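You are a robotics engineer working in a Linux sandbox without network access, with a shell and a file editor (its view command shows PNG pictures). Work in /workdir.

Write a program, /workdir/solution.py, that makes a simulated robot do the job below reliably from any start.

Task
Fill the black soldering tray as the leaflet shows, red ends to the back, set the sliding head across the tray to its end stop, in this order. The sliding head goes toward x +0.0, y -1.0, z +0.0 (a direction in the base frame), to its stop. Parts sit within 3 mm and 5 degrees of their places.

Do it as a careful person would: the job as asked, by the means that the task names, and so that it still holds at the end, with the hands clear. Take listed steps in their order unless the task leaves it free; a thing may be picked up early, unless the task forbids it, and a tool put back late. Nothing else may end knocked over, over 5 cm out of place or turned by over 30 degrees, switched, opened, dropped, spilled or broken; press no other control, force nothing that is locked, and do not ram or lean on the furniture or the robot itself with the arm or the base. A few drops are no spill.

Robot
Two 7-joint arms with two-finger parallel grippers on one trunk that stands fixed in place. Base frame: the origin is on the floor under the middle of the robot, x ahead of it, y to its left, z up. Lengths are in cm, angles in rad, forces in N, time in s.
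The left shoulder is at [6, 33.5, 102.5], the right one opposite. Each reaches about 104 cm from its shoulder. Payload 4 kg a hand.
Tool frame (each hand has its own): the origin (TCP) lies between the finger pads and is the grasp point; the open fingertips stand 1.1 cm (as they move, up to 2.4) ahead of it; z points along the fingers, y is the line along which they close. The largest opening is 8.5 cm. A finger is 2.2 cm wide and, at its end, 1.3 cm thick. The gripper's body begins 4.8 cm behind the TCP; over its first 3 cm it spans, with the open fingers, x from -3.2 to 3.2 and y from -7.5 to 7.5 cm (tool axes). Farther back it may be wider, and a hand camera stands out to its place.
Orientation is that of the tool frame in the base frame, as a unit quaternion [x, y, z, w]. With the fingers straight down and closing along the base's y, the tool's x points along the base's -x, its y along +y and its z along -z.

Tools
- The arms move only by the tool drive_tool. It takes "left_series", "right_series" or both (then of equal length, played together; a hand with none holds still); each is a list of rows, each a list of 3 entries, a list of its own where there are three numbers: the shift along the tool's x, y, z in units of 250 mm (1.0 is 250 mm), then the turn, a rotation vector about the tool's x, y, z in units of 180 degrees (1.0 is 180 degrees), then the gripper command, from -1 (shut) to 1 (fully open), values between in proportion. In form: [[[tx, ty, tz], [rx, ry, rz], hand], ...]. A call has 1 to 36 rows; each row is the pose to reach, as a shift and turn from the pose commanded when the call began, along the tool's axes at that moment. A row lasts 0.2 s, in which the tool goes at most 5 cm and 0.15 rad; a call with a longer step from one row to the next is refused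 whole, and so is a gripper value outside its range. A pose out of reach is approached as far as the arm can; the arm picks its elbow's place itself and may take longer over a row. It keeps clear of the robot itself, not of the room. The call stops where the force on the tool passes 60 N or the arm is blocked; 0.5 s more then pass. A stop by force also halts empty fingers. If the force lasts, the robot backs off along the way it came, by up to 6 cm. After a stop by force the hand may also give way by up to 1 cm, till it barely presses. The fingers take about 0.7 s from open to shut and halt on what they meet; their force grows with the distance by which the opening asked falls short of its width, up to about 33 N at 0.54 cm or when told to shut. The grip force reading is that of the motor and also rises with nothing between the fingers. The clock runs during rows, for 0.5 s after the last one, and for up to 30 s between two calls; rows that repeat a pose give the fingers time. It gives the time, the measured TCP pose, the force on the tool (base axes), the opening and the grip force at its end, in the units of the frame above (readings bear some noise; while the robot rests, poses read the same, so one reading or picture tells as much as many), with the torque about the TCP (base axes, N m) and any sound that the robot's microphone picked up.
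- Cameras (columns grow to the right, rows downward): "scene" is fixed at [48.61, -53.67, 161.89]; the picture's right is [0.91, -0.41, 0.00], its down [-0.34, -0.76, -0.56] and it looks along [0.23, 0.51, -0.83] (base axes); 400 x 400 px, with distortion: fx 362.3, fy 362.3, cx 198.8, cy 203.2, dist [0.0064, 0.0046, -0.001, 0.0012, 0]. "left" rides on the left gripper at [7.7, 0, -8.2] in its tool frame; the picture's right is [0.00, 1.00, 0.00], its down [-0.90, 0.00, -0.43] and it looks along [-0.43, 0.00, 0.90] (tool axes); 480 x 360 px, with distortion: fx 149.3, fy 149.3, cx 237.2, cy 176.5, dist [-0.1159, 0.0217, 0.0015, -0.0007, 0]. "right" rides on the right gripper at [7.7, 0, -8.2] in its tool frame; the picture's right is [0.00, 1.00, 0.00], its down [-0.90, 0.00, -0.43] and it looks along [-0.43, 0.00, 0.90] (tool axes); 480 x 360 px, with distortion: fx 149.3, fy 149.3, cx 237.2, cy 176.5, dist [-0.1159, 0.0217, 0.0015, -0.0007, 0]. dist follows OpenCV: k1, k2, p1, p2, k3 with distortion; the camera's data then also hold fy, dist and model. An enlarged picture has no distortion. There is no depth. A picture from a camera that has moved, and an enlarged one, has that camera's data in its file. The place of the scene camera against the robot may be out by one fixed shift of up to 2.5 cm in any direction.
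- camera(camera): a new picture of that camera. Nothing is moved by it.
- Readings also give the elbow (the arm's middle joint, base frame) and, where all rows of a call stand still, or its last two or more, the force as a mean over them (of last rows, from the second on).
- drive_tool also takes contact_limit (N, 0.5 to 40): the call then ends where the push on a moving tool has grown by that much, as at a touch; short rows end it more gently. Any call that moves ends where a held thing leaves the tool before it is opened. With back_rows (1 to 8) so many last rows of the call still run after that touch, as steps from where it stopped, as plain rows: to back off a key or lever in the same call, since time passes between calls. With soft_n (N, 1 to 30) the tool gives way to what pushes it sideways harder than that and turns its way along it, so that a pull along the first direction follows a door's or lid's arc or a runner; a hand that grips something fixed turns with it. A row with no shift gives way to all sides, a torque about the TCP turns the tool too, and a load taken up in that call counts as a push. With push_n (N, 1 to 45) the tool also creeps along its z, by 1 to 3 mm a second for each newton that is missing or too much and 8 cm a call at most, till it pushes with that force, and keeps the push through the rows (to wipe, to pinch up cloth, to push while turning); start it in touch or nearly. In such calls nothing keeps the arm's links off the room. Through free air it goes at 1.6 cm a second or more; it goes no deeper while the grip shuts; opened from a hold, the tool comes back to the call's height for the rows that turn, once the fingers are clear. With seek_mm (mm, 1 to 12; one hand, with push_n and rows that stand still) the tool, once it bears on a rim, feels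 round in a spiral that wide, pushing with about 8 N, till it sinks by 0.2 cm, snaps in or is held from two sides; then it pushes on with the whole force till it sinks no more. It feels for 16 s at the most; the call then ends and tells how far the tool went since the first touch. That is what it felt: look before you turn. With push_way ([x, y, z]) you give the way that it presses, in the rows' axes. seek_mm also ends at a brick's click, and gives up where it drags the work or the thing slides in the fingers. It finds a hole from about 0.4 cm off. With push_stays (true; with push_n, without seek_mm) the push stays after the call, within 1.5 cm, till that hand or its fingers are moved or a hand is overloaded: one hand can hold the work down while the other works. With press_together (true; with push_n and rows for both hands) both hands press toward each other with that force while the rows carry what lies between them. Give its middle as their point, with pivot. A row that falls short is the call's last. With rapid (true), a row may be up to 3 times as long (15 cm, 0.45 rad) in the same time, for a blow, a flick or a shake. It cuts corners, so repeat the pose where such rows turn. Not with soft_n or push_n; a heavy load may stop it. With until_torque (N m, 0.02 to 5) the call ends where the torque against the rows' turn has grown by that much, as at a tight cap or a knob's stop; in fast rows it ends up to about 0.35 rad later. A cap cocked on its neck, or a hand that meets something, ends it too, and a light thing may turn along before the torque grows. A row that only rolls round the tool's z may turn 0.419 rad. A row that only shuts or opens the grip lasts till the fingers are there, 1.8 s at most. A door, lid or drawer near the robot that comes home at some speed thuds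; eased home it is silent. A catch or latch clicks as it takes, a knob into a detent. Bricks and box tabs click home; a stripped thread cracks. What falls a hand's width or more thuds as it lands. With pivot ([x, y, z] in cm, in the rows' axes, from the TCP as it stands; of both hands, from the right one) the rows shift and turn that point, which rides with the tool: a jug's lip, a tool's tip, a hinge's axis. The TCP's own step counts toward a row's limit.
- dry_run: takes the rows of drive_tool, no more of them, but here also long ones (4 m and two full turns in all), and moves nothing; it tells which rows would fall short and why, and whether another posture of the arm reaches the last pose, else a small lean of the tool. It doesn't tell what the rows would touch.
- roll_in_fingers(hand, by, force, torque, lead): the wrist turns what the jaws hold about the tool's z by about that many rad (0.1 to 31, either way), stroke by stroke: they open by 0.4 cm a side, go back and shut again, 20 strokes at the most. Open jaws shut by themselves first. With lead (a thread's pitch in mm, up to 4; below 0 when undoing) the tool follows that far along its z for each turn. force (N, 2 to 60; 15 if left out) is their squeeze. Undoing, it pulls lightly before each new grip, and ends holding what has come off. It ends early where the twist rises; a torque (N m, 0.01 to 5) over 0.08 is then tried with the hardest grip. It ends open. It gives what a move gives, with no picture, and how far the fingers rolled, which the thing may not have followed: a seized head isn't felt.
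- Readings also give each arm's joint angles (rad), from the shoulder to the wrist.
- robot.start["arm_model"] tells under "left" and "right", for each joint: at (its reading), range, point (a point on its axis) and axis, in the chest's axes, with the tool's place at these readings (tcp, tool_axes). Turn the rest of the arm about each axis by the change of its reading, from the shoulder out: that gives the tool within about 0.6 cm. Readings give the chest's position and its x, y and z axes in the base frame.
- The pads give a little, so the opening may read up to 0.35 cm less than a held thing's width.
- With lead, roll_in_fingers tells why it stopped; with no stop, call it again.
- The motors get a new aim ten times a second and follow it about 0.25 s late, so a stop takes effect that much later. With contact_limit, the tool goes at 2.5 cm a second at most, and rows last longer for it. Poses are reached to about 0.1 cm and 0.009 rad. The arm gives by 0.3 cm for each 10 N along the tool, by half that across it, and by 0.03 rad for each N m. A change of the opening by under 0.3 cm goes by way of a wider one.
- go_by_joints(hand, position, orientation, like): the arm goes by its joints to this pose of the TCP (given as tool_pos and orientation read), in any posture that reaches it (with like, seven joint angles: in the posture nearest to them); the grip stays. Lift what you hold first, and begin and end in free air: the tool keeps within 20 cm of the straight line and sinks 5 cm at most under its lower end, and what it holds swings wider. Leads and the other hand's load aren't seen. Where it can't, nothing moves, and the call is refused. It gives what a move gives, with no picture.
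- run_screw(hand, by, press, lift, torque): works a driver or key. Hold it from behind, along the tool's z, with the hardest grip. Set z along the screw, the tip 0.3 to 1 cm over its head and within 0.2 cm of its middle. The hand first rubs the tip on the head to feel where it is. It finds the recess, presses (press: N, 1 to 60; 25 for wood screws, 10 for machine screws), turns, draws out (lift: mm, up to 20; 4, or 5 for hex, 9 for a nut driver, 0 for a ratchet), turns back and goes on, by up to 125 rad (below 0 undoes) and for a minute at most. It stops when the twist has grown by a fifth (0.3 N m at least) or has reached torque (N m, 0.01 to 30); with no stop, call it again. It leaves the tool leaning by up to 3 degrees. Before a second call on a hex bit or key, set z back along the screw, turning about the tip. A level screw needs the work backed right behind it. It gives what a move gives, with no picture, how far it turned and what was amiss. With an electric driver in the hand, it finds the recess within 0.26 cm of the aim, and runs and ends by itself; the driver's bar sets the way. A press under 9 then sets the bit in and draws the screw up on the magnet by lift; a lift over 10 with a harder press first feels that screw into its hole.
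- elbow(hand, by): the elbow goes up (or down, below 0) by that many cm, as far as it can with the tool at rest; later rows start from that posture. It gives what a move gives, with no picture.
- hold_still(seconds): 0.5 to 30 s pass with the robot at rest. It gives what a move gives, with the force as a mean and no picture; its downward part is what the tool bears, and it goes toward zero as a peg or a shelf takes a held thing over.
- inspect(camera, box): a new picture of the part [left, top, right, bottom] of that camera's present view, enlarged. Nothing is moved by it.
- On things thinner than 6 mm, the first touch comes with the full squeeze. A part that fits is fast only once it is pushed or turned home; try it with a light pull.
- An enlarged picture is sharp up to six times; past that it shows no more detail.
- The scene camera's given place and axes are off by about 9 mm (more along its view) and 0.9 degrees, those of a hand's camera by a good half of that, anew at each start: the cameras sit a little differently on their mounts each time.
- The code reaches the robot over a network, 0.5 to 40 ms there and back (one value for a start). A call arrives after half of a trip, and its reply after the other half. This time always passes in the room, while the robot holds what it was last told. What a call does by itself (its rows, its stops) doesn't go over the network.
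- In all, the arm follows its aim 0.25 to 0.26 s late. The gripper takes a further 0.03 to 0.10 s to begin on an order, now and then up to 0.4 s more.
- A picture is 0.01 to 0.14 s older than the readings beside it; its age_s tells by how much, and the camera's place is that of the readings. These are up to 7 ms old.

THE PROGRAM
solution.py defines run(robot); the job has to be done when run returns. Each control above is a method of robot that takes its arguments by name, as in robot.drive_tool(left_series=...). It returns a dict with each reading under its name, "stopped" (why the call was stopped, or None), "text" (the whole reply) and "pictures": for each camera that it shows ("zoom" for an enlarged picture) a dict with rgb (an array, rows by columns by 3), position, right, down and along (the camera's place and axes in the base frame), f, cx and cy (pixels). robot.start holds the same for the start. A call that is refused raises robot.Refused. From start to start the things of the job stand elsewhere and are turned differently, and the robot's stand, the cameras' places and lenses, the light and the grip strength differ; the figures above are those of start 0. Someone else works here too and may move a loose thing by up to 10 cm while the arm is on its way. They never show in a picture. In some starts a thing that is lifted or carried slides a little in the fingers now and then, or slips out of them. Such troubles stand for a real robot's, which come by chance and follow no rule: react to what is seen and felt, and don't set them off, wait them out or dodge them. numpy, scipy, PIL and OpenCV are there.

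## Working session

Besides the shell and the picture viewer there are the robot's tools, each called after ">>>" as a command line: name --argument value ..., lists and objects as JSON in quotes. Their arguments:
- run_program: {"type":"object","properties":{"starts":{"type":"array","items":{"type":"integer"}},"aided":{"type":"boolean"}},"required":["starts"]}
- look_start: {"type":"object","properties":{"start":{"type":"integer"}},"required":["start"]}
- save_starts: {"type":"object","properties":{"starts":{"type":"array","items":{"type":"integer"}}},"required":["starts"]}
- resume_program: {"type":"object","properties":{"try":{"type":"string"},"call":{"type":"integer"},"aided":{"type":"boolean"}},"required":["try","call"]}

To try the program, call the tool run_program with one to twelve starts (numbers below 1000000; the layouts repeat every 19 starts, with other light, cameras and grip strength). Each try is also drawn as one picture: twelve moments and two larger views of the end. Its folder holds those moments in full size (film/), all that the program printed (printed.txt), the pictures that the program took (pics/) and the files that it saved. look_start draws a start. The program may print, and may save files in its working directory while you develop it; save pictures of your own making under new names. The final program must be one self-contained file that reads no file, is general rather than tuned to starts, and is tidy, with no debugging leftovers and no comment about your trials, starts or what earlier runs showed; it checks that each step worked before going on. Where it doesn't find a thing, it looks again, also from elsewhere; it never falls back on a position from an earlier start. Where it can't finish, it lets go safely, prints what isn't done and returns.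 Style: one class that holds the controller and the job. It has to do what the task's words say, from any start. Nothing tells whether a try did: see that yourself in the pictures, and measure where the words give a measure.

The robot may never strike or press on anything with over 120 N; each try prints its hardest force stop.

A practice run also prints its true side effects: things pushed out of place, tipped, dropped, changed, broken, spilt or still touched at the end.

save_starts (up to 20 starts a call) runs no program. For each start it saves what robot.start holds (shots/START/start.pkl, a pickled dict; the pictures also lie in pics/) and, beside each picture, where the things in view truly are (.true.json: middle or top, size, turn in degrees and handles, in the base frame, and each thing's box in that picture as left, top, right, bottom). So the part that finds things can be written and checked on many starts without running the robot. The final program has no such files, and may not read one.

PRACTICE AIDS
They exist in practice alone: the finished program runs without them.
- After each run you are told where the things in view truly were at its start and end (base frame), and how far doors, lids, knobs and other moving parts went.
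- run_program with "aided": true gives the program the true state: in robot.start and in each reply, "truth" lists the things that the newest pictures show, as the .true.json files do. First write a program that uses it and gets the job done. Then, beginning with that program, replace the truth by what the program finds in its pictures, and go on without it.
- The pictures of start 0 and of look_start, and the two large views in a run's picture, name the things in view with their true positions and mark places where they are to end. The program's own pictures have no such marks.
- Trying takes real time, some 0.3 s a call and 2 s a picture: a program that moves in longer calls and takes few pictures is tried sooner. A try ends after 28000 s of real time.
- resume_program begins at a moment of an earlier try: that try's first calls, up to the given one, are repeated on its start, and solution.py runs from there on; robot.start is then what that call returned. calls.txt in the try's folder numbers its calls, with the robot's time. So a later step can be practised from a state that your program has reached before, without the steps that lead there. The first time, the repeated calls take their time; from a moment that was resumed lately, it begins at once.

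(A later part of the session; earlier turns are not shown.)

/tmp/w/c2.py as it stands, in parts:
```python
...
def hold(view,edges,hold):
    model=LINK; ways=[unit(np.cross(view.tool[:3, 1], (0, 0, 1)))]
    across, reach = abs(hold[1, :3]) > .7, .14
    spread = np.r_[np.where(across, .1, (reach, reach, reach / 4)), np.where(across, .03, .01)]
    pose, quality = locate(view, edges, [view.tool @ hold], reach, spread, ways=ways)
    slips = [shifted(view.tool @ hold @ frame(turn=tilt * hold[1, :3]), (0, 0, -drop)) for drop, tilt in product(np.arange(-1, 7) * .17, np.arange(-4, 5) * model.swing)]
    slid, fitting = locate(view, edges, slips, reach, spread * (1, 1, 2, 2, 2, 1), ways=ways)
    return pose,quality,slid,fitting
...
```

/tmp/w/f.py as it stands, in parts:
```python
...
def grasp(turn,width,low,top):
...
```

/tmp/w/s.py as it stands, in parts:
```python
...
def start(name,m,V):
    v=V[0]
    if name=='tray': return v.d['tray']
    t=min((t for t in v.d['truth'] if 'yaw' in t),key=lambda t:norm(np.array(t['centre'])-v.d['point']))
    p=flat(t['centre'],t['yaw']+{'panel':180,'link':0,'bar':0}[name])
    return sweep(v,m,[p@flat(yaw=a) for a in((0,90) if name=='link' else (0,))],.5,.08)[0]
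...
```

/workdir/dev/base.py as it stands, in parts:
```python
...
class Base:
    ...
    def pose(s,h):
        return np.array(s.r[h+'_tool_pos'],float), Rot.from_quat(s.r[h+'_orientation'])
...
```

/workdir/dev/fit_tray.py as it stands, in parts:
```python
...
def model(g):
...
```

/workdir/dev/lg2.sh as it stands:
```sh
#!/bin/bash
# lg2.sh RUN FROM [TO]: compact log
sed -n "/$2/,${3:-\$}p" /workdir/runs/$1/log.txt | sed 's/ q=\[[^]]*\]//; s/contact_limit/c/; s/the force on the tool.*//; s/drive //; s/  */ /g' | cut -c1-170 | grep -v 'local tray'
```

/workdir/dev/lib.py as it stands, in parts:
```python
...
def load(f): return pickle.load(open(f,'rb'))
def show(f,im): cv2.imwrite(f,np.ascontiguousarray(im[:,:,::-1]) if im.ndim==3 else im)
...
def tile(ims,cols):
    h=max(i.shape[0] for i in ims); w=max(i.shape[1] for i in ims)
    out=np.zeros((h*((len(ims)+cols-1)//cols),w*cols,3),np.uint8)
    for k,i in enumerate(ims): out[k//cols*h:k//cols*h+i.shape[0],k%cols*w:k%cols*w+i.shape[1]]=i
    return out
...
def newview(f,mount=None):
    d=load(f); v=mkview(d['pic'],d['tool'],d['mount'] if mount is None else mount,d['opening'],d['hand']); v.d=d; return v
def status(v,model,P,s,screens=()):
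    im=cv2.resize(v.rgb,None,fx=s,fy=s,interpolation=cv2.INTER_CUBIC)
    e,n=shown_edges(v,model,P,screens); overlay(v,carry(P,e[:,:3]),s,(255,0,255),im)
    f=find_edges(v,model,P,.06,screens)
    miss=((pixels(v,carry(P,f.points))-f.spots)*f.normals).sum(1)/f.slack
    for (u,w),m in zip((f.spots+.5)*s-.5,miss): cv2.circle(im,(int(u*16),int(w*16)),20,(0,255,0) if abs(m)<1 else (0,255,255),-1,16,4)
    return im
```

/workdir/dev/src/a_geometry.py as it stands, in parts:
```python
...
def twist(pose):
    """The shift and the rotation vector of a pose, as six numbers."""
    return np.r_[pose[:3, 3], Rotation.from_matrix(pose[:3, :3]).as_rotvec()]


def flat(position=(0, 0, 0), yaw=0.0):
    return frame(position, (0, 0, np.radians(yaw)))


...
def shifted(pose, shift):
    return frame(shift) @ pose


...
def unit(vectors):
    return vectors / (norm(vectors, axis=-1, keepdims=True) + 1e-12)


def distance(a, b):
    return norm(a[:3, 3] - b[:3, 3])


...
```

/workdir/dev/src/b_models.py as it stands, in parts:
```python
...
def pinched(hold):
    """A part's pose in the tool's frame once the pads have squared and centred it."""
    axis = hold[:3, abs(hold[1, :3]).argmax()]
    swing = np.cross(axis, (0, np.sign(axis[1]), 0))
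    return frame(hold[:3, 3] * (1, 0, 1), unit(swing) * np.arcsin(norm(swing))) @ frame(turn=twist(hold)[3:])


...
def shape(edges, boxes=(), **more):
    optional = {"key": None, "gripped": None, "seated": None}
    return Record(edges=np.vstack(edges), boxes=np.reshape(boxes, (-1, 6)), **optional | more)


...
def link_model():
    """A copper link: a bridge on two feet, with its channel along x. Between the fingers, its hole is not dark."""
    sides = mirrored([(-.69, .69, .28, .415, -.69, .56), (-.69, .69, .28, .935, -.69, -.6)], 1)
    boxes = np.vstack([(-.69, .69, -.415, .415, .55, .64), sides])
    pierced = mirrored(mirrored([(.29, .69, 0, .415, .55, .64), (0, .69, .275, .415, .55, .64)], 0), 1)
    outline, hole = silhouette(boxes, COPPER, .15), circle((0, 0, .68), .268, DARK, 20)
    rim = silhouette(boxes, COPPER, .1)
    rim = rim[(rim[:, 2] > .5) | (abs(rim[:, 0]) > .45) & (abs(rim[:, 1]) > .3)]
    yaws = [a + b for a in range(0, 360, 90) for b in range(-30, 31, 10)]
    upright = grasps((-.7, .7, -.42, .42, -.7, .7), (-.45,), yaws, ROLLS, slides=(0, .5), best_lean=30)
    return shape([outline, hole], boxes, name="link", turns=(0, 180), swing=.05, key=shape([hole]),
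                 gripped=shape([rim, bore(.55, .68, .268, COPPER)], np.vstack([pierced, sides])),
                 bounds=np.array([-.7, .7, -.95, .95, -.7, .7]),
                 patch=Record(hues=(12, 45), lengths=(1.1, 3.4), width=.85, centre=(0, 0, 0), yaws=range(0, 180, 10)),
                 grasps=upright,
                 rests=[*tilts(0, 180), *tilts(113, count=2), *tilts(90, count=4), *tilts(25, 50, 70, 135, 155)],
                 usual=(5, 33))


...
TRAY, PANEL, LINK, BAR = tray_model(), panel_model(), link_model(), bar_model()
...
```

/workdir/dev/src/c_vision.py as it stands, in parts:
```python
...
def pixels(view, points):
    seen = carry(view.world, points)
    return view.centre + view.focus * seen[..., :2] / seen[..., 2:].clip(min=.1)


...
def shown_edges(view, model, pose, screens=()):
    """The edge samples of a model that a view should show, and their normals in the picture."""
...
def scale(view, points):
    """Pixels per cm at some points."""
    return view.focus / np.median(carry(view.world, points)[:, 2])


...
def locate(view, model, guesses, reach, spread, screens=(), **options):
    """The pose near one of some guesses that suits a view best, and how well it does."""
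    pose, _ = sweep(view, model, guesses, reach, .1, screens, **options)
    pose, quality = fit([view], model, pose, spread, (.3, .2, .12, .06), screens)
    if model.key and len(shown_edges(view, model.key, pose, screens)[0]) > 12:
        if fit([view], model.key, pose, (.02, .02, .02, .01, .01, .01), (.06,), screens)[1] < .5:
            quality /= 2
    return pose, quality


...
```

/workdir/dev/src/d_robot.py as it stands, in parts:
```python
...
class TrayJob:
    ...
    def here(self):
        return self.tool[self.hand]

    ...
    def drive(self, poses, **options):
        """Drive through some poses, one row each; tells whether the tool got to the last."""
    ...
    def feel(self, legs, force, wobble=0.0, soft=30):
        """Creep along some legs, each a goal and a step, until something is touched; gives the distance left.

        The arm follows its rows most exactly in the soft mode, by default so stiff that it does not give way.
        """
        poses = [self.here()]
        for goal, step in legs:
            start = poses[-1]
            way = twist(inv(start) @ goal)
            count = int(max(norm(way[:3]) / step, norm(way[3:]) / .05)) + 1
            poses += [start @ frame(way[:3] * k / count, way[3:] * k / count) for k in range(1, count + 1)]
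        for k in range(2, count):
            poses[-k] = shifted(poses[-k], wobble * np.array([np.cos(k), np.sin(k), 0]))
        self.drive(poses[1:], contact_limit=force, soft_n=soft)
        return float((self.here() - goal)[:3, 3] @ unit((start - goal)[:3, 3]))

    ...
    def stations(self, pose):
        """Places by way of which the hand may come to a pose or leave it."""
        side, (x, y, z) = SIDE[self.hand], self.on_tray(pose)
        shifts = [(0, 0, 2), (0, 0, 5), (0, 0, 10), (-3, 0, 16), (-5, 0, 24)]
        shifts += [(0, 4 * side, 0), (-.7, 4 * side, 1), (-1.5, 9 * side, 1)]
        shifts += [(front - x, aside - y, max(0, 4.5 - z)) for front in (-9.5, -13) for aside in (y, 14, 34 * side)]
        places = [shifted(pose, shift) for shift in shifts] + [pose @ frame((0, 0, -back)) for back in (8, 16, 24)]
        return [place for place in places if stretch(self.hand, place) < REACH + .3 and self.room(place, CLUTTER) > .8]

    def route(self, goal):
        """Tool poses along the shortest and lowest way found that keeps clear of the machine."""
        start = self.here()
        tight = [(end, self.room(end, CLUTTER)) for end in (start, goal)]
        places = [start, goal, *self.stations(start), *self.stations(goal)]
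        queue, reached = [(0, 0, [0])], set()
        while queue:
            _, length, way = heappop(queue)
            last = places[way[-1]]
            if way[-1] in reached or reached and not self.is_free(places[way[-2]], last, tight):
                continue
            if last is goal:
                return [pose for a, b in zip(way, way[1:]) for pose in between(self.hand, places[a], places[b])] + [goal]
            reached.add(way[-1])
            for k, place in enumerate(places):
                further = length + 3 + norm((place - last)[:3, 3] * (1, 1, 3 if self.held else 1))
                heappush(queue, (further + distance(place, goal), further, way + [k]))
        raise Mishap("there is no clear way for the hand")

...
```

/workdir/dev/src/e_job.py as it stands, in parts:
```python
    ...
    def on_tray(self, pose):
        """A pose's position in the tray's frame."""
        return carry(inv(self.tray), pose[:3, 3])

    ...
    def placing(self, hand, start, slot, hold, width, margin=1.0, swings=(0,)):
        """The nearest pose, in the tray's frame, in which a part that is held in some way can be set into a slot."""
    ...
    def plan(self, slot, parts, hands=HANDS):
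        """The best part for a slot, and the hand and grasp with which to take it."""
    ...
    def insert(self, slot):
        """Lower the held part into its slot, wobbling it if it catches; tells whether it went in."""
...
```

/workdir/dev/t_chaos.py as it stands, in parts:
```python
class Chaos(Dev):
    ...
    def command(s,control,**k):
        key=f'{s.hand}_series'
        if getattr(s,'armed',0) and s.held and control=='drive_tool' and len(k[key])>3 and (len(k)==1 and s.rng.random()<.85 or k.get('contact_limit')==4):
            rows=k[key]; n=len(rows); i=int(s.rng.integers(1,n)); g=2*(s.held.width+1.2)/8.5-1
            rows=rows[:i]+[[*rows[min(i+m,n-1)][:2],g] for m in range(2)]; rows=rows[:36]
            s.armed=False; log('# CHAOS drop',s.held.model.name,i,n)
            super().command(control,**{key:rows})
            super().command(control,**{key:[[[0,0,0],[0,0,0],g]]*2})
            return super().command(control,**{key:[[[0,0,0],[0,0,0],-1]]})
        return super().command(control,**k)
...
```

```bash
cd /workdir; for s in 45 49 50 53 55; do echo "== $s"; grep -B9 "could not be gripped" runs/032_start$s/log.txt | sed 's/ q=\[[^]]*\]//; s/contact_limit/c/; s/the force on the tool.*//; s/drive //; s/  */ /g' | grep -v -E "room now|look [0-9]" | cut -c1-130; done
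```

```text
== 45
 truth link [87.3, 24.5, 74.7] -13.0 0
# sight 0.96 [-0.231 0.178 -0.086 -0.002 -0.002 0.003]
 [225] t=503.8 l n=18 p=[87.79, 25.4, 77.44] F=[0.6, 0.1, 0.0] w=2.0 g=0.0 {'c': 4, 'soft_n': 30} 
# approach left 0.014
 [226] t=505.1 l n=1 p=[87.64, 25.45, 77.6] F=[-0.7, 0.3, 0.8] w=0.02 g=26.6 stopped in row 1 (left hand): the held thing left the
 TEXT stopped in row 1 (left hand): the held thing left the tool; the commanded pose is now the measured one
 [227] t=506.0 l n=1 p=[87.63, 25.45, 77.57] F=[0.9, -0.3, 0.5] w=2.0 g=0.2 
 [228] t=508.3 l n=9 p=[87.61, 25.47, 81.78] F=[0.3, 1.3, 0.4] w=2.0 g=0.1 {'c': 12, 'soft_n': 30} 
# MISHAP a link could not be gripped
== 49
 [215] t=462.3 l n=1 p=[70.56, -4.4, 82.83] F=[0.1, -0.6, 0.7] w=2.61 g=0.0 
 [216] t=472.4 l n=30 p=[93.06, 24.66, 81.04] F=[0.7, 0.1, 0.3] w=2.61 g=0.2 
 truth link [93.8, 24.6, 74.7] 18.0 0
# sight 0.926 [ 0.008 0.06 0.006 -0.001 -0.001 -0.013]
 [218] t=474.6 l n=18 p=[93.09, 24.97, 79.11] F=[1.5, 0.5, 0.0] w=2.61 g=0.1 {'c': 4, 'soft_n': 30} stopped in row 8 (left hand): 
# approach left 2.237
 [219] t=475.9 l n=4 p=[92.93, 24.87, 81.22] F=[0.0, -0.5, -0.8] w=2.61 g=0.0 {'c': 12, 'soft_n': 30} 
# MISHAP a link could not be gripped
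== 50
 [217] t=475.3 l n=34 p=[89.2, 27.78, 79.8] F=[-0.3, 0.0, 0.1] w=2.01 g=0.1 
 [218] t=476.6 l n=1 p=[89.22, 27.74, 79.84] F=[0.5, -0.2, 1.0] w=8.51 g=0.1 
 truth link [89.2, 24.4, 74.7] 36.0 0
# sight 0.974 [-0.118 0.205 -0.126 0. -0.004 -0.002]
 [220] t=478.4 l n=18 p=[89.4, 27.81, 78.74] F=[0.3, 0.2, 0.5] w=8.51 g=0.1 {'c': 4, 'soft_n': 30} stopped in row 6 (left hand): 
# approach left 3.252
 [221] t=479.3 l n=2 p=[89.43, 27.93, 79.74] F=[0.4, -0.4, 0.4] w=8.51 g=0.2 {'c': 12, 'soft_n': 30} 
# MISHAP a link could not be gripped
--
 [252] t=540.0 l n=1 p=[65.35, 33.07, 91.66] F=[0.8, -0.5, 0.1] w=1.95 g=0.0 
 [253] t=542.8 l n=11 p=[72.54, 31.95, 80.36] F=[0.0, -0.8, -0.7] w=1.95 g=0.0 
 truth link [75.3, 32.0, 74.7] 30.0 0
# sight 0.978 [-0.069 -0.052 0.151 -0.007 0.007 0. ]
 [255] t=544.9 l n=18 p=[73.34, 31.97, 78.87] F=[0.5, 0.1, -0.6] w=1.95 g=0.0 {'c': 4, 'soft_n': 30} stopped in row 8 (left hand):
# approach left 2.419
 [256] t=546.2 l n=4 p=[72.46, 32.14, 80.48] F=[-0.2, 0.4, 0.4] w=1.95 g=0.0 {'c': 12, 'soft_n': 30} 
# MISHAP a link could not be gripped
== 53
 [232] t=499.4 l n=1 p=[70.51, -4.37, 82.84] F=[0.1, 0.1, 0.2] w=2.38 g=0.1 
 [233] t=506.5 l n=23 p=[92.23, 23.4, 80.95] F=[-0.2, -0.6, 0.2] w=2.38 g=0.0 
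 truth link [92.9, 22.7, 74.7] -21.0 0
# sight 0.851 [-0.129 0.231 0.091 -0.002 -0.008 -0.007]
 [235] t=507.9 l n=18 p=[92.35, 23.19, 80.53] F=[0.8, 1.1, 0.3] w=2.38 g=0.1 {'c': 4, 'soft_n': 30} stopped in row 4 (left hand): 
# approach left 3.716
 [236] t=508.9 l n=1 p=[92.39, 23.16, 81.14] F=[0.1, -0.3, 0.6] w=2.38 g=0.1 {'c': 12, 'soft_n': 30} 
# MISHAP a link could not be gripped
== 55
 truth link [70.7, 32.8, 74.7] 20.0 0
# sight 0.924 [-0.018 0.1 -0.015 0.004 -0.006 0.004]
 [192] t=406.5 l n=18 p=[70.02, 32.55, 76.9] F=[0.2, -0.7, -0.4] w=2.0 g=0.1 {'c': 4, 'soft_n': 30} 
# approach left -0.001
 [193] t=407.4 l n=1 p=[70.02, 32.55, 76.9] F=[-0.2, -0.7, 0.0] w=0.0 g=17.7 
 [194] t=408.3 l n=1 p=[70.02, 32.55, 76.91] F=[-0.2, 0.2, -0.1] w=2.02 g=0.0 
 [195] t=410.6 l n=9 p=[70.04, 32.47, 81.09] F=[-0.3, 0.1, -0.2] w=2.02 g=0.2 {'c': 12, 'soft_n': 30} 
# MISHAP a link could not be gripped
```

```bash
cd /workdir; grep -E "^\s+\[(218)\] t" -A1 runs/032_start49/log.txt; grep -E "^\s+\[(220|255)\] t" -A1 runs/032_start50/log.txt;  grep -E "^\s+\[(235)\] t" -A1 runs/032_start53/log.txt; grep -h "stopped in row" runs/032*/log.txt | grep -v TEXT | sed 's/.*{/{/' | sed 's/row [0-9]*//' | cut -c1-120 | sort | uniq -c | sort -rn | head; ls runs/032_start49; sed -n '216,219p' runs/032_start49/calls.txt | cut -c1-300
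```

```text
  [218] t=474.6 drive l n=18 p=[93.09, 24.97, 79.11] F=[1.5, 0.5, 0.0] w=2.61 g=0.1 q=[-0.0, 1.4, -0.5, 0.3, 0.5, 1.0, 0.1] {'contact_limit': 4, 'soft_n': 30} stopped in row 8 (left hand): the force on the tool changed by as much as was asked; the commanded p
# approach left 2.237
  [220] t=478.4 drive l n=18 p=[89.4, 27.81, 78.74] F=[0.3, 0.2, 0.5] w=8.51 g=0.1 q=[0.0, 1.4, -0.4, 0.4, 0.5, 1.1, -0.2] {'contact_limit': 4, 'soft_n': 30} stopped in row 6 (left hand): the force on the tool changed by as much as was asked; the commanded p
# approach left 3.252
--
  [255] t=544.9 drive l n=18 p=[73.34, 31.97, 78.87] F=[0.5, 0.1, -0.6] w=1.95 g=0.0 q=[0.5, 0.9, 0.5, 1.6, 0.1, 0.2, -0.9] {'contact_limit': 4, 'soft_n': 30} stopped in row 8 (left hand): the force on the tool changed by as much as was asked; the commanded p
# approach left 2.419
  [235] t=507.9 drive l n=18 p=[92.35, 23.19, 80.53] F=[0.8, 1.1, 0.3] w=2.38 g=0.1 q=[-0.1, 1.3, -0.5, 0.5, 0.2, 0.8, 0.6] {'contact_limit': 4, 'soft_n': 30} stopped in row 4 (left hand): the force on the tool changed by as much as was asked; the commanded p
# approach left 3.716
      8 {'contact_limit': 3, 'soft_n': 30} stopped in  (left hand): the force on the tool changed by as much as was asked; the c
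      8 {'contact_limit': 10, 'soft_n': 10} stopped in  (left hand): the force on the tool changed by as much as was asked; the 
      4 {'contact_limit': 4, 'soft_n': 30} stopped in  (left hand): the force on the tool changed by as much as was asked; the c
      2 {'contact_limit': 5, 'soft_n': 30} stopped in  (left hand): the force on the tool changed by as much as was asked; the c
      1 {'contact_limit': 5, 'soft_n': 30} stopped in  (right hand): the force on the tool changed by as much as was asked; the 
      1   [301] t=712.6 drive r n=28 p=[69.0, -24.67, 83.38] F=[-0.4, -0.1, -0.2] w=0.0 g=26.1 q=[-0.1, 1.2, -0.5, 0.7, 0.3, 1.5
      1   [289] t=628.2 drive r n=23 p=[66.79, -27.07, 87.37] F=[0.2, 3.4, -1.1] w=0.0 g=27.5 q=[-0.0, 0.8, -0.1, 1.3, 0.0, 1.0,
      1   [285] t=613.7 drive r n=28 p=[70.42, -27.62, 88.22] F=[-0.4, 1.1, -0.2] w=0.0 g=29.9 q=[-0.0, 0.8, -0.1, 1.3, 0.1, 0.9
      1   [238] t=551.8 drive l n=36 p=[64.44, 31.8, 83.4] F=[0.6, -0.1, 0.0] w=0.0 g=26.9 q=[-0.5, 1.0, -0.6, 1.3, 0.1, 1.0, 1.
      1   [226] t=505.1 drive l n=1 p=[87.64, 25.45, 77.6] F=[-0.7, 0.3, 0.8] w=0.02 g=26.6 q=[-0.2, 1.4, -0.4, 0.4, -0.2, 1.0, 
calls.txt
film
film.png
log.txt
pics
printed.txt
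solution.py
state113.pkl
state127.pkl
state140.pkl
state164.pkl
state185.pkl
state200.pkl
state214.pkl
state238.pkl
state25.pkl
state258.pkl
state56.pkl
state69.pkl
state83.pkl
state98.pkl
v001.pkl
v002.pkl
v003.pkl
v004.pkl
v005.pkl
v006.pkl
v007.pkl
v008.pkl
v009.pkl
v010.pkl
v011.pkl
v012.pkl
v013.pkl
v014.pkl
v015.pkl
v016.pkl
v017.pkl
v018.pkl
v019.pkl
v020.pkl
v021.pkl
v022.pkl
v023.pkl
v024.pkl
v025.pkl
v026.pkl
v027.pkl
v028.pkl
v029.pkl
v030.pkl
v031.pkl
v032.pkl
v033.pkl
v034.pkl
v035.pkl
v036.pkl
v037.pkl
v038.pkl
v039.pkl
v040.pkl
v041.pkl
v042.pkl
v043.pkl
v044.pkl
v045.pkl
v046.pkl
v047.pkl
v048.pkl
v049.pkl
v050.pkl
v051.pkl
v052.pkl
v053.pkl
v054.pkl
v055.pkl
v056.pkl
v057.pkl
v058.pkl
v059.pkl
v060.pkl
v061.pkl
v062.pkl
v063.pkl
v064.pkl
v065.pkl
v066.pkl
v067.pkl
v068.pkl
v069.pkl
v070.pkl
v071.pkl
v072.pkl
v073.pkl
v074.pkl
v075.pkl
v076.pkl
v077.pkl
v078.pkl
v079.pkl
v080.pkl
v081.pkl
v082.pkl
v083.pkl
v084.pkl
v085.pkl
v086.pkl
v087.pkl
v088.pkl
v089.pkl
v090.pkl
v091.pkl
v092.pkl
216 472.4 s drive_tool
217 472.4 s inspect
218 474.6 s drive_tool
219 475.9 s drive_tool
```

```bash
cd /workdir; grep -E "look [0-9]+ (sight|look_at_slot)|^# (sight|resight|hold|wide|SEATED)" runs/032_start55/log.txt | grep -B2 resight | head -8 | cut -c1-100;  grep -E "look [0-9]+ (sight|look_at_slot)|^# (sight|resight|hold|wide|SEATED)" runs/032_start53/log.txt | sed -n '/sight left \[65/,/SEATED bar/p' | sed 's/  */ /g' | cut -c1-80 | paste -sd' ' | sed 's/\[[0-9]*\] look/\nlook/g' | sed 's/look_at_slot left[^#]*//; s/\[[^]]*\]//g' | head -24
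```

```text
  [270] look 90 sight left [64.4 32.  74.8] r=4.1
# sight 0.394 [ 0.047  0.067  0.071 -0.068 -0.015  0.   ]
# resight 0.857 [ 0.068 -0.424 -0.026  1.264  0.     0.017]
  [279] look 94 sight left [64.5 32.  74.8] r=4.1
# sight 0.397 [ 0.057 -0.126  0.004 -0.08  -0.006 -0.007]
# resight 0.958 [ 0.082 -0.471 -0.027  1.307  0.006  0.026]
  [288] look 98 sight left [64.4 32.  74.7] r=4.1
# sight 0.397 [-0.037  0.006  0.022 -0.079 -0.003 -0.007]
 
look 71 sight left  r=4.1 # sight 0.912   
look 72 # hold 0.875    
look 73 # SEATED link 0.63 0.085   
look 74 sight left  r=4.1 # sight 1.0   
look 75 # hold 0.667   # wide hold 0.694   
look 76 # SEATED link 0.429 0.11   
look 77 # SEATED link 0.73 0.116   
look 78 sight left  r=4.1 # sight 0.757  # resight 0.757   
look 79 # hold 0.718   # wide hold 0.811   
look 80 # SEATED link 0.657 0.133   
look 81 sight left  r=4.1 # sight 0.851   
look 82 sight left  r=4.1 # sight 0.844   
look 83 # hold 0.0   # wide hold 0.333   
look 86 sight left  r=4.1 # sight 0.843   
look 87 # hold 0.692   # wide hold 0.703   
look 88 # SEATED link 0.574 0.125   
look 89 # SEATED link 0.566 0.251   
look 90 # SEATED link 0.774 0.086   
look 91 # SEATED link 0.75 0.112   
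look 92 # SEATED link 0.587 0.105   
look 93 # SEATED link 0.825 0.112   
look 97 sight right  r=14.8 # sight 1.0   
look 100 sight right  r=14.8 # sight 1.0   
```

```bash
cd /workdir; cat > /tmp/w/v2.py <<'EOF'
exec(open('/workdir/dev/lib.py').read())
ims=[]
for a in sys.argv[1:]:
    run,ks=a.split(':')
    for k in ks.split(','):
        v=newview(f'/workdir/runs/{run}/v{int(k):03d}.pkl'); d=v.d; im=d['pic']['rgb'].copy()
        p=d['point'] if d['hold'] is None else (v.tool@d['hold'][1])[:3,3]
        u,w=pixels(v,p); h=int(2.2*scale(v,p[None])); im=cv2.getRectSubPix(im,(2*h,2*h),(u,w))
        im=cv2.resize(im,(360,360),interpolation=cv2.INTER_CUBIC)
        cv2.putText(im,f'{run[4:]} {k} {d["who"]}',(4,14),0,.45,(255,255,0)); ims.append(im)
show('/tmp/w/a.png',tile(ims,4))
EOF
python3 /tmp/w/v2.py 032_start55:90,91,92,93 032_start53:75,76,83,87
```

```text
(no output)
```

View /tmp/w/a.png

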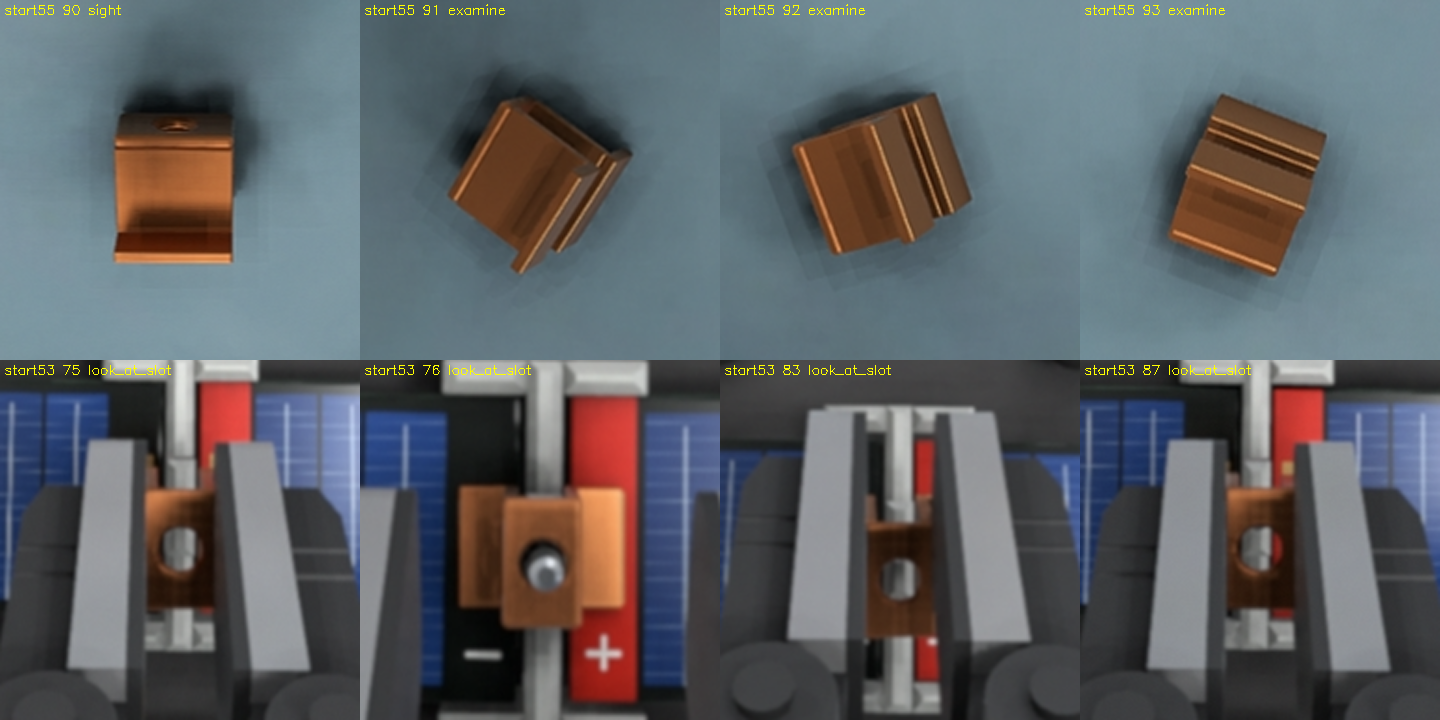

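```bash
cd /workdir; cat > /tmp/w/v3.py <<'EOF'
exec(open('/workdir/dev/lib.py').read())
ims=[]
for k in (83,87,75,72):
    v=newview(f'/workdir/runs/032_start53/v{k:03d}.pkl'); d=v.d; hold=d['hold'][1]; P=v.tool@hold
    print(k,twist(hold),len(shown_edges(v,LINK.gripped,P)[0]),[ (t['centre'],t['yaw'],t['tilt']) for t in d['truth'] if 'link' in t['name'] and t['centre'][2]>78],P[:3,3])
    ways=[unit(np.cross(v.tool[:3,1],(0,0,1)))]; across=abs(hold[1,:3])>.7; reach=.14
    spread=np.r_[np.where(across,.1,(reach,reach,reach/4)),np.where(across,.03,.01)]
    Q,q=locate(v,LINK.gripped,[P],reach,spread,ways=ways); print(q,twist(inv(P)@Q))
    for X in (P,Q):
        im=status(v,LINK.gripped,X,3); u,w=pixels(v,P[:3,3])*3; h=int(1.6*3*scale(v,P[None,:3,3]))
        ims.append(cv2.resize(cv2.getRectSubPix(im,(2*h,2*h),(u,w)),(360,360)))
show('/tmp/w/a.png',tile(ims,4))
EOF
python3 /tmp/w/v3.py
```

```text
83 [-0.794  0.     2.135  0.     2.356  0.   ] 38 [([70.6, -11.0, 79.5], -89.0, 20)] [ 70.589 -11.335  80.201]
0.0 [-0.1  0.   0.   0.  -0.  -0. ]
87 [-0.466  0.     2.287 -0.     2.619 -0.   ] 42 [([70.5, -11.4, 80.4], -90.0, 1)] [ 70.592 -11.349  80.208]
0.6923076923076923 [-0.018  0.022 -0.004 -0.     0.007 -0.   ]
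75 [-0.47   0.     2.284  0.     2.618  0.   ] 42 [([70.6, 1.0, 80.1], 91.0, 4)] [70.547  1.06  80.185]
0.6666666666666666 [-0.013  0.033 -0.007 -0.     0.013 -0.001]
72 [-0.163  0.     2.217  3.115 -0.     0.41 ] 48 [([70.5, 7.2, 80.2], 90.0, 1)] [70.52   7.265 80.19 ]
0.875 [ 0.033  0.01  -0.007 -0.    -0.017 -0.   ]
```

View /tmp/w/a.png

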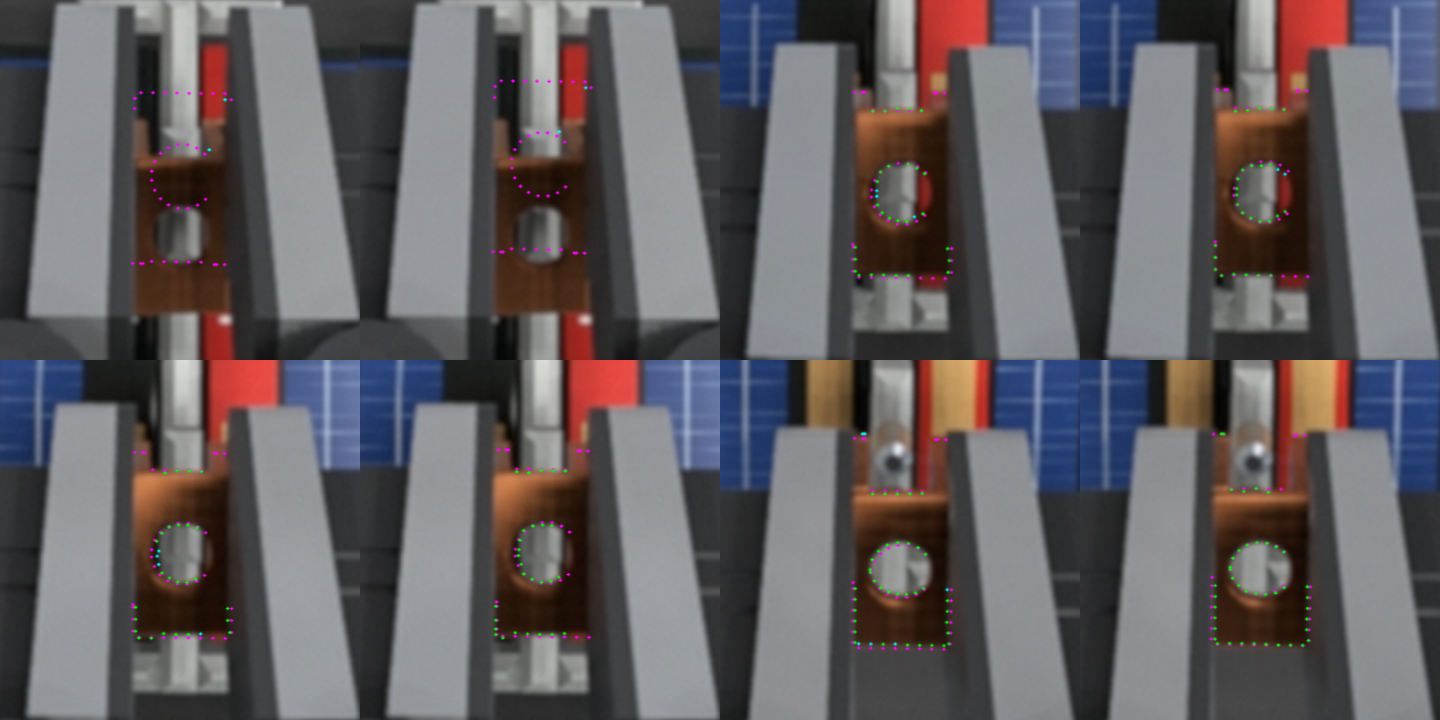

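```bash
cd /workdir; cat > /tmp/w/e9.py <<'EOF'
import sys; sys.path.insert(0,'/tmp/w'); from ed import *
sub('d_robot.py','''        self.drive(poses[1:], contact_limit=force, soft_n=soft)
''','''        while len(poses) > 1:
            before = self.here()
            if self.drive(poses[1:], contact_limit=force, soft_n=soft) or distance(before, self.here()) < .3:
                break
            poses = poses[max(1, np.argmin([distance(pose, self.here()) for pose in poses])):]
''')
sub('d_robot.py','''        The arm follows its rows most exactly in the soft mode, by default so stiff that it does not give way.
''','''        A touch counts once it stops the tool a second time at the same place. The arm follows its rows
        most exactly in the soft mode, which is by default so stiff that it does not give way.
''')
sub('c_vision.py','''    if model.key and len(shown_edges(view, model.key, pose, screens)[0]) > 12:
''','''    facing = unit(view.eye - pose[:3, 3]) @ pose[:3, 2] > .6
    if model.key and facing and len(shown_edges(view, model.key, pose, screens)[0]) > 12:
''')
sub('b_models.py','''turns=(0, 180), swing=.05, key=shape([hole]),
''','''turns=(0, 180), swing=.05, key=shape([hole]),
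                 seated=shape([outline, hole], boxes),
''')
EOF
python3 /tmp/w/e9.py; for s in 38 45 53; do dev/lg2.sh 032_start$s 'FILL 1[23]' | grep -A9 "left the tool; the" | grep -E "truth|identify|left the" | cut -c1-100| head -5; done; dev/lg2.sh 032_start40 'FILL 12' | head -40 | cut -c1-110
```

```text
 [289] t=628.2 r n=23 p=[66.79, -27.07, 87.37] F=[0.2, 3.4, -1.1] w=0.0 g=27.5 stopped in row 11 (ri
 TEXT heard: thud | stopped in row 11 (right hand): the held thing left the tool; the commanded pose
# identify bar 0.869 [ 66.828 -35.435 73.962 0.001 -0.015 0.188]
 [301] t=712.6 r n=28 p=[69.0, -24.67, 83.38] F=[-0.4, -0.1, -0.2] w=0.0 g=26.1 stopped in row 11 (r
 TEXT stopped in row 11 (right hand): the held thing left the tool; the commanded pose is now the me
# identify bar 0.877 [ 68.132 -29.291 74.316 0.013 -0.173 2.991]
 [285] t=613.7 r n=28 p=[70.42, -27.62, 88.22] F=[-0.4, 1.1, -0.2] w=0.0 g=29.9 stopped in row 11 (r
 TEXT heard: thud | stopped in row 11 (right hand): the held thing left the tool; the commanded pose
# identify bar 0.977 [ 70.666 -30.056 74.372 -0.052 -0.038 0.131]
# FILL 12 bar call 248 t 554.6
 [249] t=558.9 l n=16 p=[46.03, 34.97, 104.97] F=[-0.3, 0.2, 0.2] w=8.53 g=0.1 
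 [250] t=561.1 r n=8 p=[65.29, -34.15, 97.39] F=[0.4, -0.4, 0.4] w=8.54 g=0.0 
 [251] look 79 survey right [ 70.5 -34. 73.9] r=21.4
 [252] look 80 notice right [ 72.1 -29. 75.2] r=17.1
# identify bar 0.928 [ 71.814 -29.069 74.409 -0.071 -0.04 0.084]
 [253] look 81 notice right [ 64.5 -37.7 75.2] r=17.1
# identify bar 0.902 [ 64.456 -37.689 74.498 0.005 -0.02 3.061]
# PLAN right bar [ 71.808 -29.083 74.507] cost 3.617 room 0.9 att [ 1. -15. 5.] 1.39 2.6 [0. 0. 4.2]
 [254] t=562.9 r n=1 p=[65.27, -34.15, 97.43] F=[0.6, 0.1, -0.6] w=2.56 g=0.0 
 [255] t=565.0 r n=8 p=[71.52, -29.17, 80.8] F=[-0.7, 0.3, -0.4] w=2.56 g=0.0 
 [256] look 82 sight right [ 77.6 -28.6 74.5] r=14.8
 truth n bar [71.8, -29.1, 74.6] 5.0 0
# sight 1.0 [ 0.165 0.008 -0.275 -0.001 -0.003 0.003]
# room now 3.0 stretch 57.936
 [257] t=569.3 r n=18 p=[71.68, -29.14, 76.64] F=[0.0, -0.5, 0.0] w=2.56 g=0.0 {'c': 4, 'soft_n': 30} 
# approach left -0.005
 [258] t=570.2 r n=1 p=[71.69, -29.14, 76.65] F=[1.2, 0.2, -0.5] w=1.43 g=43.3 
 [259] t=572.5 r n=9 p=[71.69, -29.03, 80.82] F=[0.4, 1.0, -0.3] w=1.43 g=43.4 {'c': 12, 'soft_n': 30} 
 [260] t=579.9 r n=29 p=[73.58, -2.52, 83.24] F=[0.8, 0.5, -0.3] w=1.43 g=43.5 
 [261] t=580.8 r n=2 p=[73.63, -2.5, 82.4] F=[0.8, 0.3, -2.4] w=1.43 g=43.6 {'c': 4, 'soft_n': 30} 
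 [262] look 83 look_at_slot right [73.7 3.8 79.1] r=13.9
 truth panel [73.7, 1.1, 76.1] -180.0 0
# hold 1.0 [-0.11 0.014 -0.09 0. -0. 0.001] [-0.338 -0.014 2.322]
 [263] t=588.7 r n=36 p=[73.81, -2.24, 79.52] F=[-0.4, 0.9, -0.7] w=1.43 g=43.8 {'c': 8, 'soft_n': 30} 
 [264] t=590.8 r n=8 p=[73.75, -2.26, 79.06] F=[0.3, -0.1, -1.3] w=1.43 g=43.4 {'c': 8, 'soft_n': 30} 
# INSERT bar wobble 0.1 left -0.002
 [265] t=591.8 r n=1 p=[73.77, -2.25, 79.09] F=[-0.1, -0.3, 0.8] w=1.88 g=0.0 
 [266] t=593.9 r n=8 p=[73.86, -2.29, 82.87] F=[0.0, -0.2, 0.2] w=1.88 g=0.1 {'c': 12, 'soft_n': 30} 
 [267] look 84 look_at_slot right [73.7 3.8 75.7] r=13.9
 truth panel [73.7, 1.1, 76.1] -180.0 0
# SEATED bar 0.888 0.129 [-0.046 -0.062 -0.015 -0.002 0.006 0.001]
# FILL 13 bar call 267 t 593.9
# PLAN right bar [ 64.461 -37.686 74.529] cost 3.628 room 0.9 att [ 1. 10. 175.] 1.39 2.6 [0. 0. 4.2]
 [268] t=595.2 r n=1 p=[73.75, -2.41, 82.81] F=[0.0, -0.5, -0.7] w=2.6 g=0.0 
 [269] t=600.0 r n=21 p=[64.76, -37.79, 81.02] F=[-0.8, -0.1, -0.7] w=2.67 g=0.1 
 [270] look 85 sight right [ 58.6 -37.2 74.5] r=14.8
 truth n bar [64.3, -37.8, 74.6] -4.0 0
# sight 0.987 [ 0.34 0.079 -0.244 -0.001 0.017 0.006]
# room now 3.0 stretch 64.017
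```

```bash
cd /workdir; cat > /tmp/w/k15.py <<'EOF'
exec(open('/workdir/dev/lib.py').read())
class R: pass
st=load('/workdir/shots/0/start.pkl'); r=R(); r.start=st
j=TrayJob(r); j.tray=flat((70.5,-2,76.38)); j.note=lambda *a:None
for s in j.slots[:12]: s.filled=True
for n,(x,y,yw) in enumerate([(70.2,-30.8,-3),(68.3,-36.9,7),(71.8,-29.1,5),(64.3,-37.8,-4),(67.4,-30.8,0),(74.8,-38.1,-2),(72.5,-29.7,8),(77.1,-39.9,11),(68.8,-28.8,-3),(78.5,-39.4,20)]):
    s=j.slots[12+n%2]; j.held=None
    p=Record(model=BAR,pose=flat((x,y,74.6),yw),examined=False); j.loose=[p]; j.hand='right'
    b=j.plan(s,[p]); tool=p.pose@b.grasp.tool
    j.held=Record(model=BAR,width=1.39,hold=pinched(inv(b.grasp.tool))); j.asked['right']=0; j.state=dict(st,right_gripper_width=1.4); j.tool['right']=shifted(tool,b.way)
    T=j.placing('right',tool,s,j.held.hold,1.39); goal=shifted(j.tray@T@inv(j.held.hold),j.ABOVE); t=time.time()
    P=np.array([j.on_tray(q@j.held.hold) for q in j.route(goal)])
    print((x,y,yw),len(P),'max z %.1f'%P[:,2].max(),'min x %.1f'%P[:,0].min(),P[::len(P)//5].round(0).tolist(),'%.1f s'%(time.time()-t))
EOF
python3 /tmp/w/k15.py
```

```text
(70.2, -30.8, -3) 29 max z 10.1 min x -2.4 [[-1.0, -29.0, 4.0], [-2.0, -28.0, 10.0], [-1.0, -22.0, 9.0], [0.0, -14.0, 7.0], [2.0, -7.0, 6.0], [2.0, -4.0, 6.0]] 1.2 s
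(68.3, -36.9, 7) 24 max z 6.6 min x -9.2 [[-4.0, -35.0, 2.0], [-9.0, -34.0, 3.0], [-8.0, -27.0, 3.0], [-6.0, -16.0, 5.0], [-4.0, -6.0, 6.0], [-3.0, -0.0, 7.0]] 0.8 s
(71.8, -29.1, 5) 29 max z 10.1 min x -0.8 [[1.0, -29.0, 3.0], [-1.0, -27.0, 10.0], [-0.0, -23.0, 9.0], [1.0, -15.0, 8.0], [2.0, -7.0, 6.0], [2.0, -4.0, 6.0]] 1.0 s
(64.3, -37.8, -4) 21 max z 4.6 min x -6.2 [[-6.0, -36.0, 2.0], [-6.0, -30.0, 3.0], [-5.0, -21.0, 3.0], [-4.0, -10.0, 4.0], [-3.0, -2.0, 4.0], [-3.0, 0.0, 5.0]] 0.1 s
(67.4, -30.8, 0) 26 max z 10.1 min x -5.2 [[-4.0, -29.0, 4.0], [-5.0, -27.0, 10.0], [-3.0, -20.0, 8.0], [0.0, -11.0, 7.0], [2.0, -3.0, 5.0], [3.0, 0.0, 5.0]] 1.4 s
(74.8, -38.1, -2) 23 max z 4.6 min x -3.2 [[4.0, -36.0, 2.0], [3.0, -31.0, 3.0], [1.0, -22.0, 3.0], [-1.0, -13.0, 4.0], [-3.0, -6.0, 4.0], [-3.0, -2.0, 5.0]] 0.2 s
(72.5, -29.7, 8) 28 max z 10.1 min x -0.1 [[2.0, -30.0, 3.0], [-0.0, -28.0, 10.0], [0.0, -23.0, 9.0], [1.0, -14.0, 8.0], [2.0, -7.0, 6.0], [3.0, -2.0, 5.0]] 1.0 s
(77.1, -39.9, 11) 30 max z 5.6 min x -12.7 [[6.0, -38.0, 2.0], [-13.0, -38.0, 2.0], [-11.0, -30.0, 3.0], [-7.0, -17.0, 5.0], [-5.0, -9.0, 6.0]] 0.9 s
(68.8, -28.8, -3) 27 max z 5.6 min x -1.7 [[-2.0, -27.0, 4.0], [-1.0, -24.0, 5.0], [-0.0, -19.0, 5.0], [1.0, -13.0, 5.0], [2.0, -9.0, 6.0], [3.0, -0.0, 5.0]] 0.3 s
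(78.5, -39.4, 20) 27 max z 5.6 min x -9.2 [[7.0, -37.0, 2.0], [-9.0, -37.0, 2.0], [-8.0, -31.0, 3.0], [-6.0, -18.0, 5.0], [-5.0, -9.0, 6.0], [-3.0, -0.0, 5.0]] 0.9 s
```

```bash
cd /workdir; python3 - <<'EOF'
import sys; sys.path.insert(0,'/tmp/w'); from ed import *
sub('d_robot.py','(1, 1, 3 if self.held else 1)','(1, 1, 7 if self.held else 1)')
EOF
python3 /tmp/w/k15.py | cut -c1-160
```

```text
(70.2, -30.8, -3) 29 max z 10.1 min x -2.4 [[-1.0, -29.0, 4.0], [-2.0, -28.0, 10.0], [-1.0, -22.0, 9.0], [0.0, -14.0, 7.0], [2.0, -7.0, 6.0], [2.0, -4.0, 6.0]] 
(68.3, -36.9, 7) 26 max z 4.6 min x -13.0 [[-3.0, -37.0, 3.0], [-4.0, -34.0, 4.0], [-8.0, -21.0, 4.0], [-11.0, -7.0, 4.0], [-13.0, -0.0, 5.0], [-3.0, 0.0, 5.0]]
(71.8, -29.1, 5) 28 max z 9.6 min x 0.6 [[1.0, -29.0, 3.0], [1.0, -26.0, 7.0], [2.0, -20.0, 8.0], [2.0, -11.0, 9.0], [3.0, -3.0, 9.0], [3.0, -0.0, 7.0]] 1.2 s
(64.3, -37.8, -4) 21 max z 4.6 min x -6.2 [[-6.0, -36.0, 2.0], [-6.0, -30.0, 3.0], [-5.0, -21.0, 3.0], [-4.0, -10.0, 4.0], [-3.0, -2.0, 4.0], [-3.0, 0.0, 5.0]] 
(67.4, -30.8, 0) 26 max z 10.1 min x -5.2 [[-4.0, -29.0, 4.0], [-5.0, -27.0, 10.0], [-3.0, -20.0, 8.0], [0.0, -11.0, 7.0], [2.0, -3.0, 5.0], [3.0, 0.0, 5.0]] 1.
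(74.8, -38.1, -2) 23 max z 4.6 min x -3.2 [[4.0, -36.0, 2.0], [3.0, -31.0, 3.0], [1.0, -22.0, 3.0], [-1.0, -13.0, 4.0], [-3.0, -6.0, 4.0], [-3.0, -2.0, 5.0]] 0.
(72.5, -29.7, 8) 27 max z 9.6 min x 1.3 [[2.0, -30.0, 3.0], [2.0, -27.0, 7.0], [2.0, -20.0, 8.0], [3.0, -10.0, 9.0], [3.0, -2.0, 9.0], [3.0, -0.0, 5.0]] 1.1 s
(77.1, -39.9, 11) 30 max z 5.6 min x -12.7 [[6.0, -38.0, 2.0], [-13.0, -38.0, 2.0], [-11.0, -30.0, 3.0], [-7.0, -17.0, 5.0], [-5.0, -9.0, 6.0]] 0.7 s
(68.8, -28.8, -3) 27 max z 5.6 min x -1.7 [[-2.0, -27.0, 4.0], [-1.0, -24.0, 5.0], [-0.0, -19.0, 5.0], [1.0, -13.0, 5.0], [2.0, -9.0, 6.0], [3.0, -0.0, 5.0]] 0.
(78.5, -39.4, 20) 27 max z 5.6 min x -9.2 [[7.0, -37.0, 2.0], [-9.0, -37.0, 2.0], [-8.0, -31.0, 3.0], [-6.0, -18.0, 5.0], [-5.0, -9.0, 6.0], [-3.0, -0.0, 5.0]] 
```

```bash
cd /workdir; python3 - <<'EOF'
import sys; sys.path.insert(0,'/tmp/w'); from ed import *
sub('d_robot.py','shifts += [(0, 4 * side, 0),','shifts += [(-5, 0, 2), (-10, 0, 2), (0, 4 * side, 0),')
EOF
python3 /tmp/w/k15.py | cut -c1-160; grep -n "shifts" dev/src/d_robot.py
```

```text
(70.2, -30.8, -3) 28 max z 4.6 min x -10.3 [[-2.0, -29.0, 3.0], [-10.0, -28.0, 4.0], [-7.0, -22.0, 4.0], [-3.0, -14.0, 5.0], [1.0, -5.0, 5.0], [3.0, -0.0, 5.0]]
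(68.3, -36.9, 7) 22 max z 4.6 min x -7.2 [[-5.0, -35.0, 3.0], [-7.0, -33.0, 4.0], [-6.0, -24.0, 4.0], [-5.0, -13.0, 5.0], [-4.0, -4.0, 5.0], [-3.0, -0.0, 5.0]] 
(71.8, -29.1, 5) 28 max z 4.6 min x -8.7 [[1.0, -29.0, 3.0], [-9.0, -27.0, 4.0], [-7.0, -23.0, 4.0], [-3.0, -15.0, 4.0], [1.0, -5.0, 5.0], [3.0, -0.0, 5.0]] 0.4
(64.3, -37.8, -4) 21 max z 4.6 min x -6.2 [[-6.0, -36.0, 2.0], [-6.0, -30.0, 3.0], [-5.0, -21.0, 3.0], [-4.0, -10.0, 4.0], [-3.0, -2.0, 4.0], [-3.0, 0.0, 5.0]] 
(67.4, -30.8, 0) 25 max z 4.6 min x -8.1 [[-6.0, -29.0, 3.0], [-7.0, -26.0, 4.0], [-4.0, -18.0, 4.0], [-0.0, -9.0, 5.0], [3.0, -1.0, 5.0]] 0.3 s
(74.8, -38.1, -2) 23 max z 4.6 min x -3.2 [[4.0, -36.0, 2.0], [3.0, -31.0, 3.0], [1.0, -22.0, 3.0], [-1.0, -13.0, 4.0], [-3.0, -6.0, 4.0], [-3.0, -2.0, 5.0]] 0.
(72.5, -29.7, 8) 27 max z 4.6 min x -8.0 [[2.0, -30.0, 3.0], [-8.0, -28.0, 4.0], [-6.0, -23.0, 4.0], [-2.0, -14.0, 5.0], [1.0, -4.0, 5.0], [3.0, -0.0, 5.0]] 0.4
(77.1, -39.9, 11) 26 max z 4.6 min x -9.5 [[5.0, -38.0, 3.0], [-4.0, -37.0, 4.0], [-5.0, -25.0, 4.0], [-8.0, -10.0, 5.0], [-9.0, -0.0, 5.0], [-3.0, 0.0, 5.0]] 0
(68.8, -28.8, -3) 26 max z 4.6 min x -6.7 [[-4.0, -27.0, 3.0], [-6.0, -25.0, 4.0], [-3.0, -18.0, 4.0], [1.0, -10.0, 5.0], [3.0, -5.0, 5.0], [3.0, 0.0, 5.0]] 0.5
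(78.5, -39.4, 20) 27 max z 5.6 min x -9.2 [[7.0, -37.0, 2.0], [-9.0, -37.0, 2.0], [-8.0, -31.0, 3.0], [-6.0, -18.0, 5.0], [-5.0, -9.0, 6.0], [-3.0, -0.0, 5.0]] 
137:        shifts = [(0, 0, 2), (0, 0, 5), (0, 0, 10), (-3, 0, 16), (-5, 0, 24)]
138:        shifts += [(-5, 0, 2), (-10, 0, 2), (0, 4 * side, 0), (-.7, 4 * side, 1), (-1.5, 9 * side, 1)]
139:        shifts += [(front - x, aside - y, max(0, 4.5 - z)) for front in (-9.5, -13) for aside in (y, 14, 34 * side)]
140:        places = [shifted(pose, shift) for shift in shifts] + [pose @ frame((0, 0, -back)) for back in (8, 16, 24)]
```

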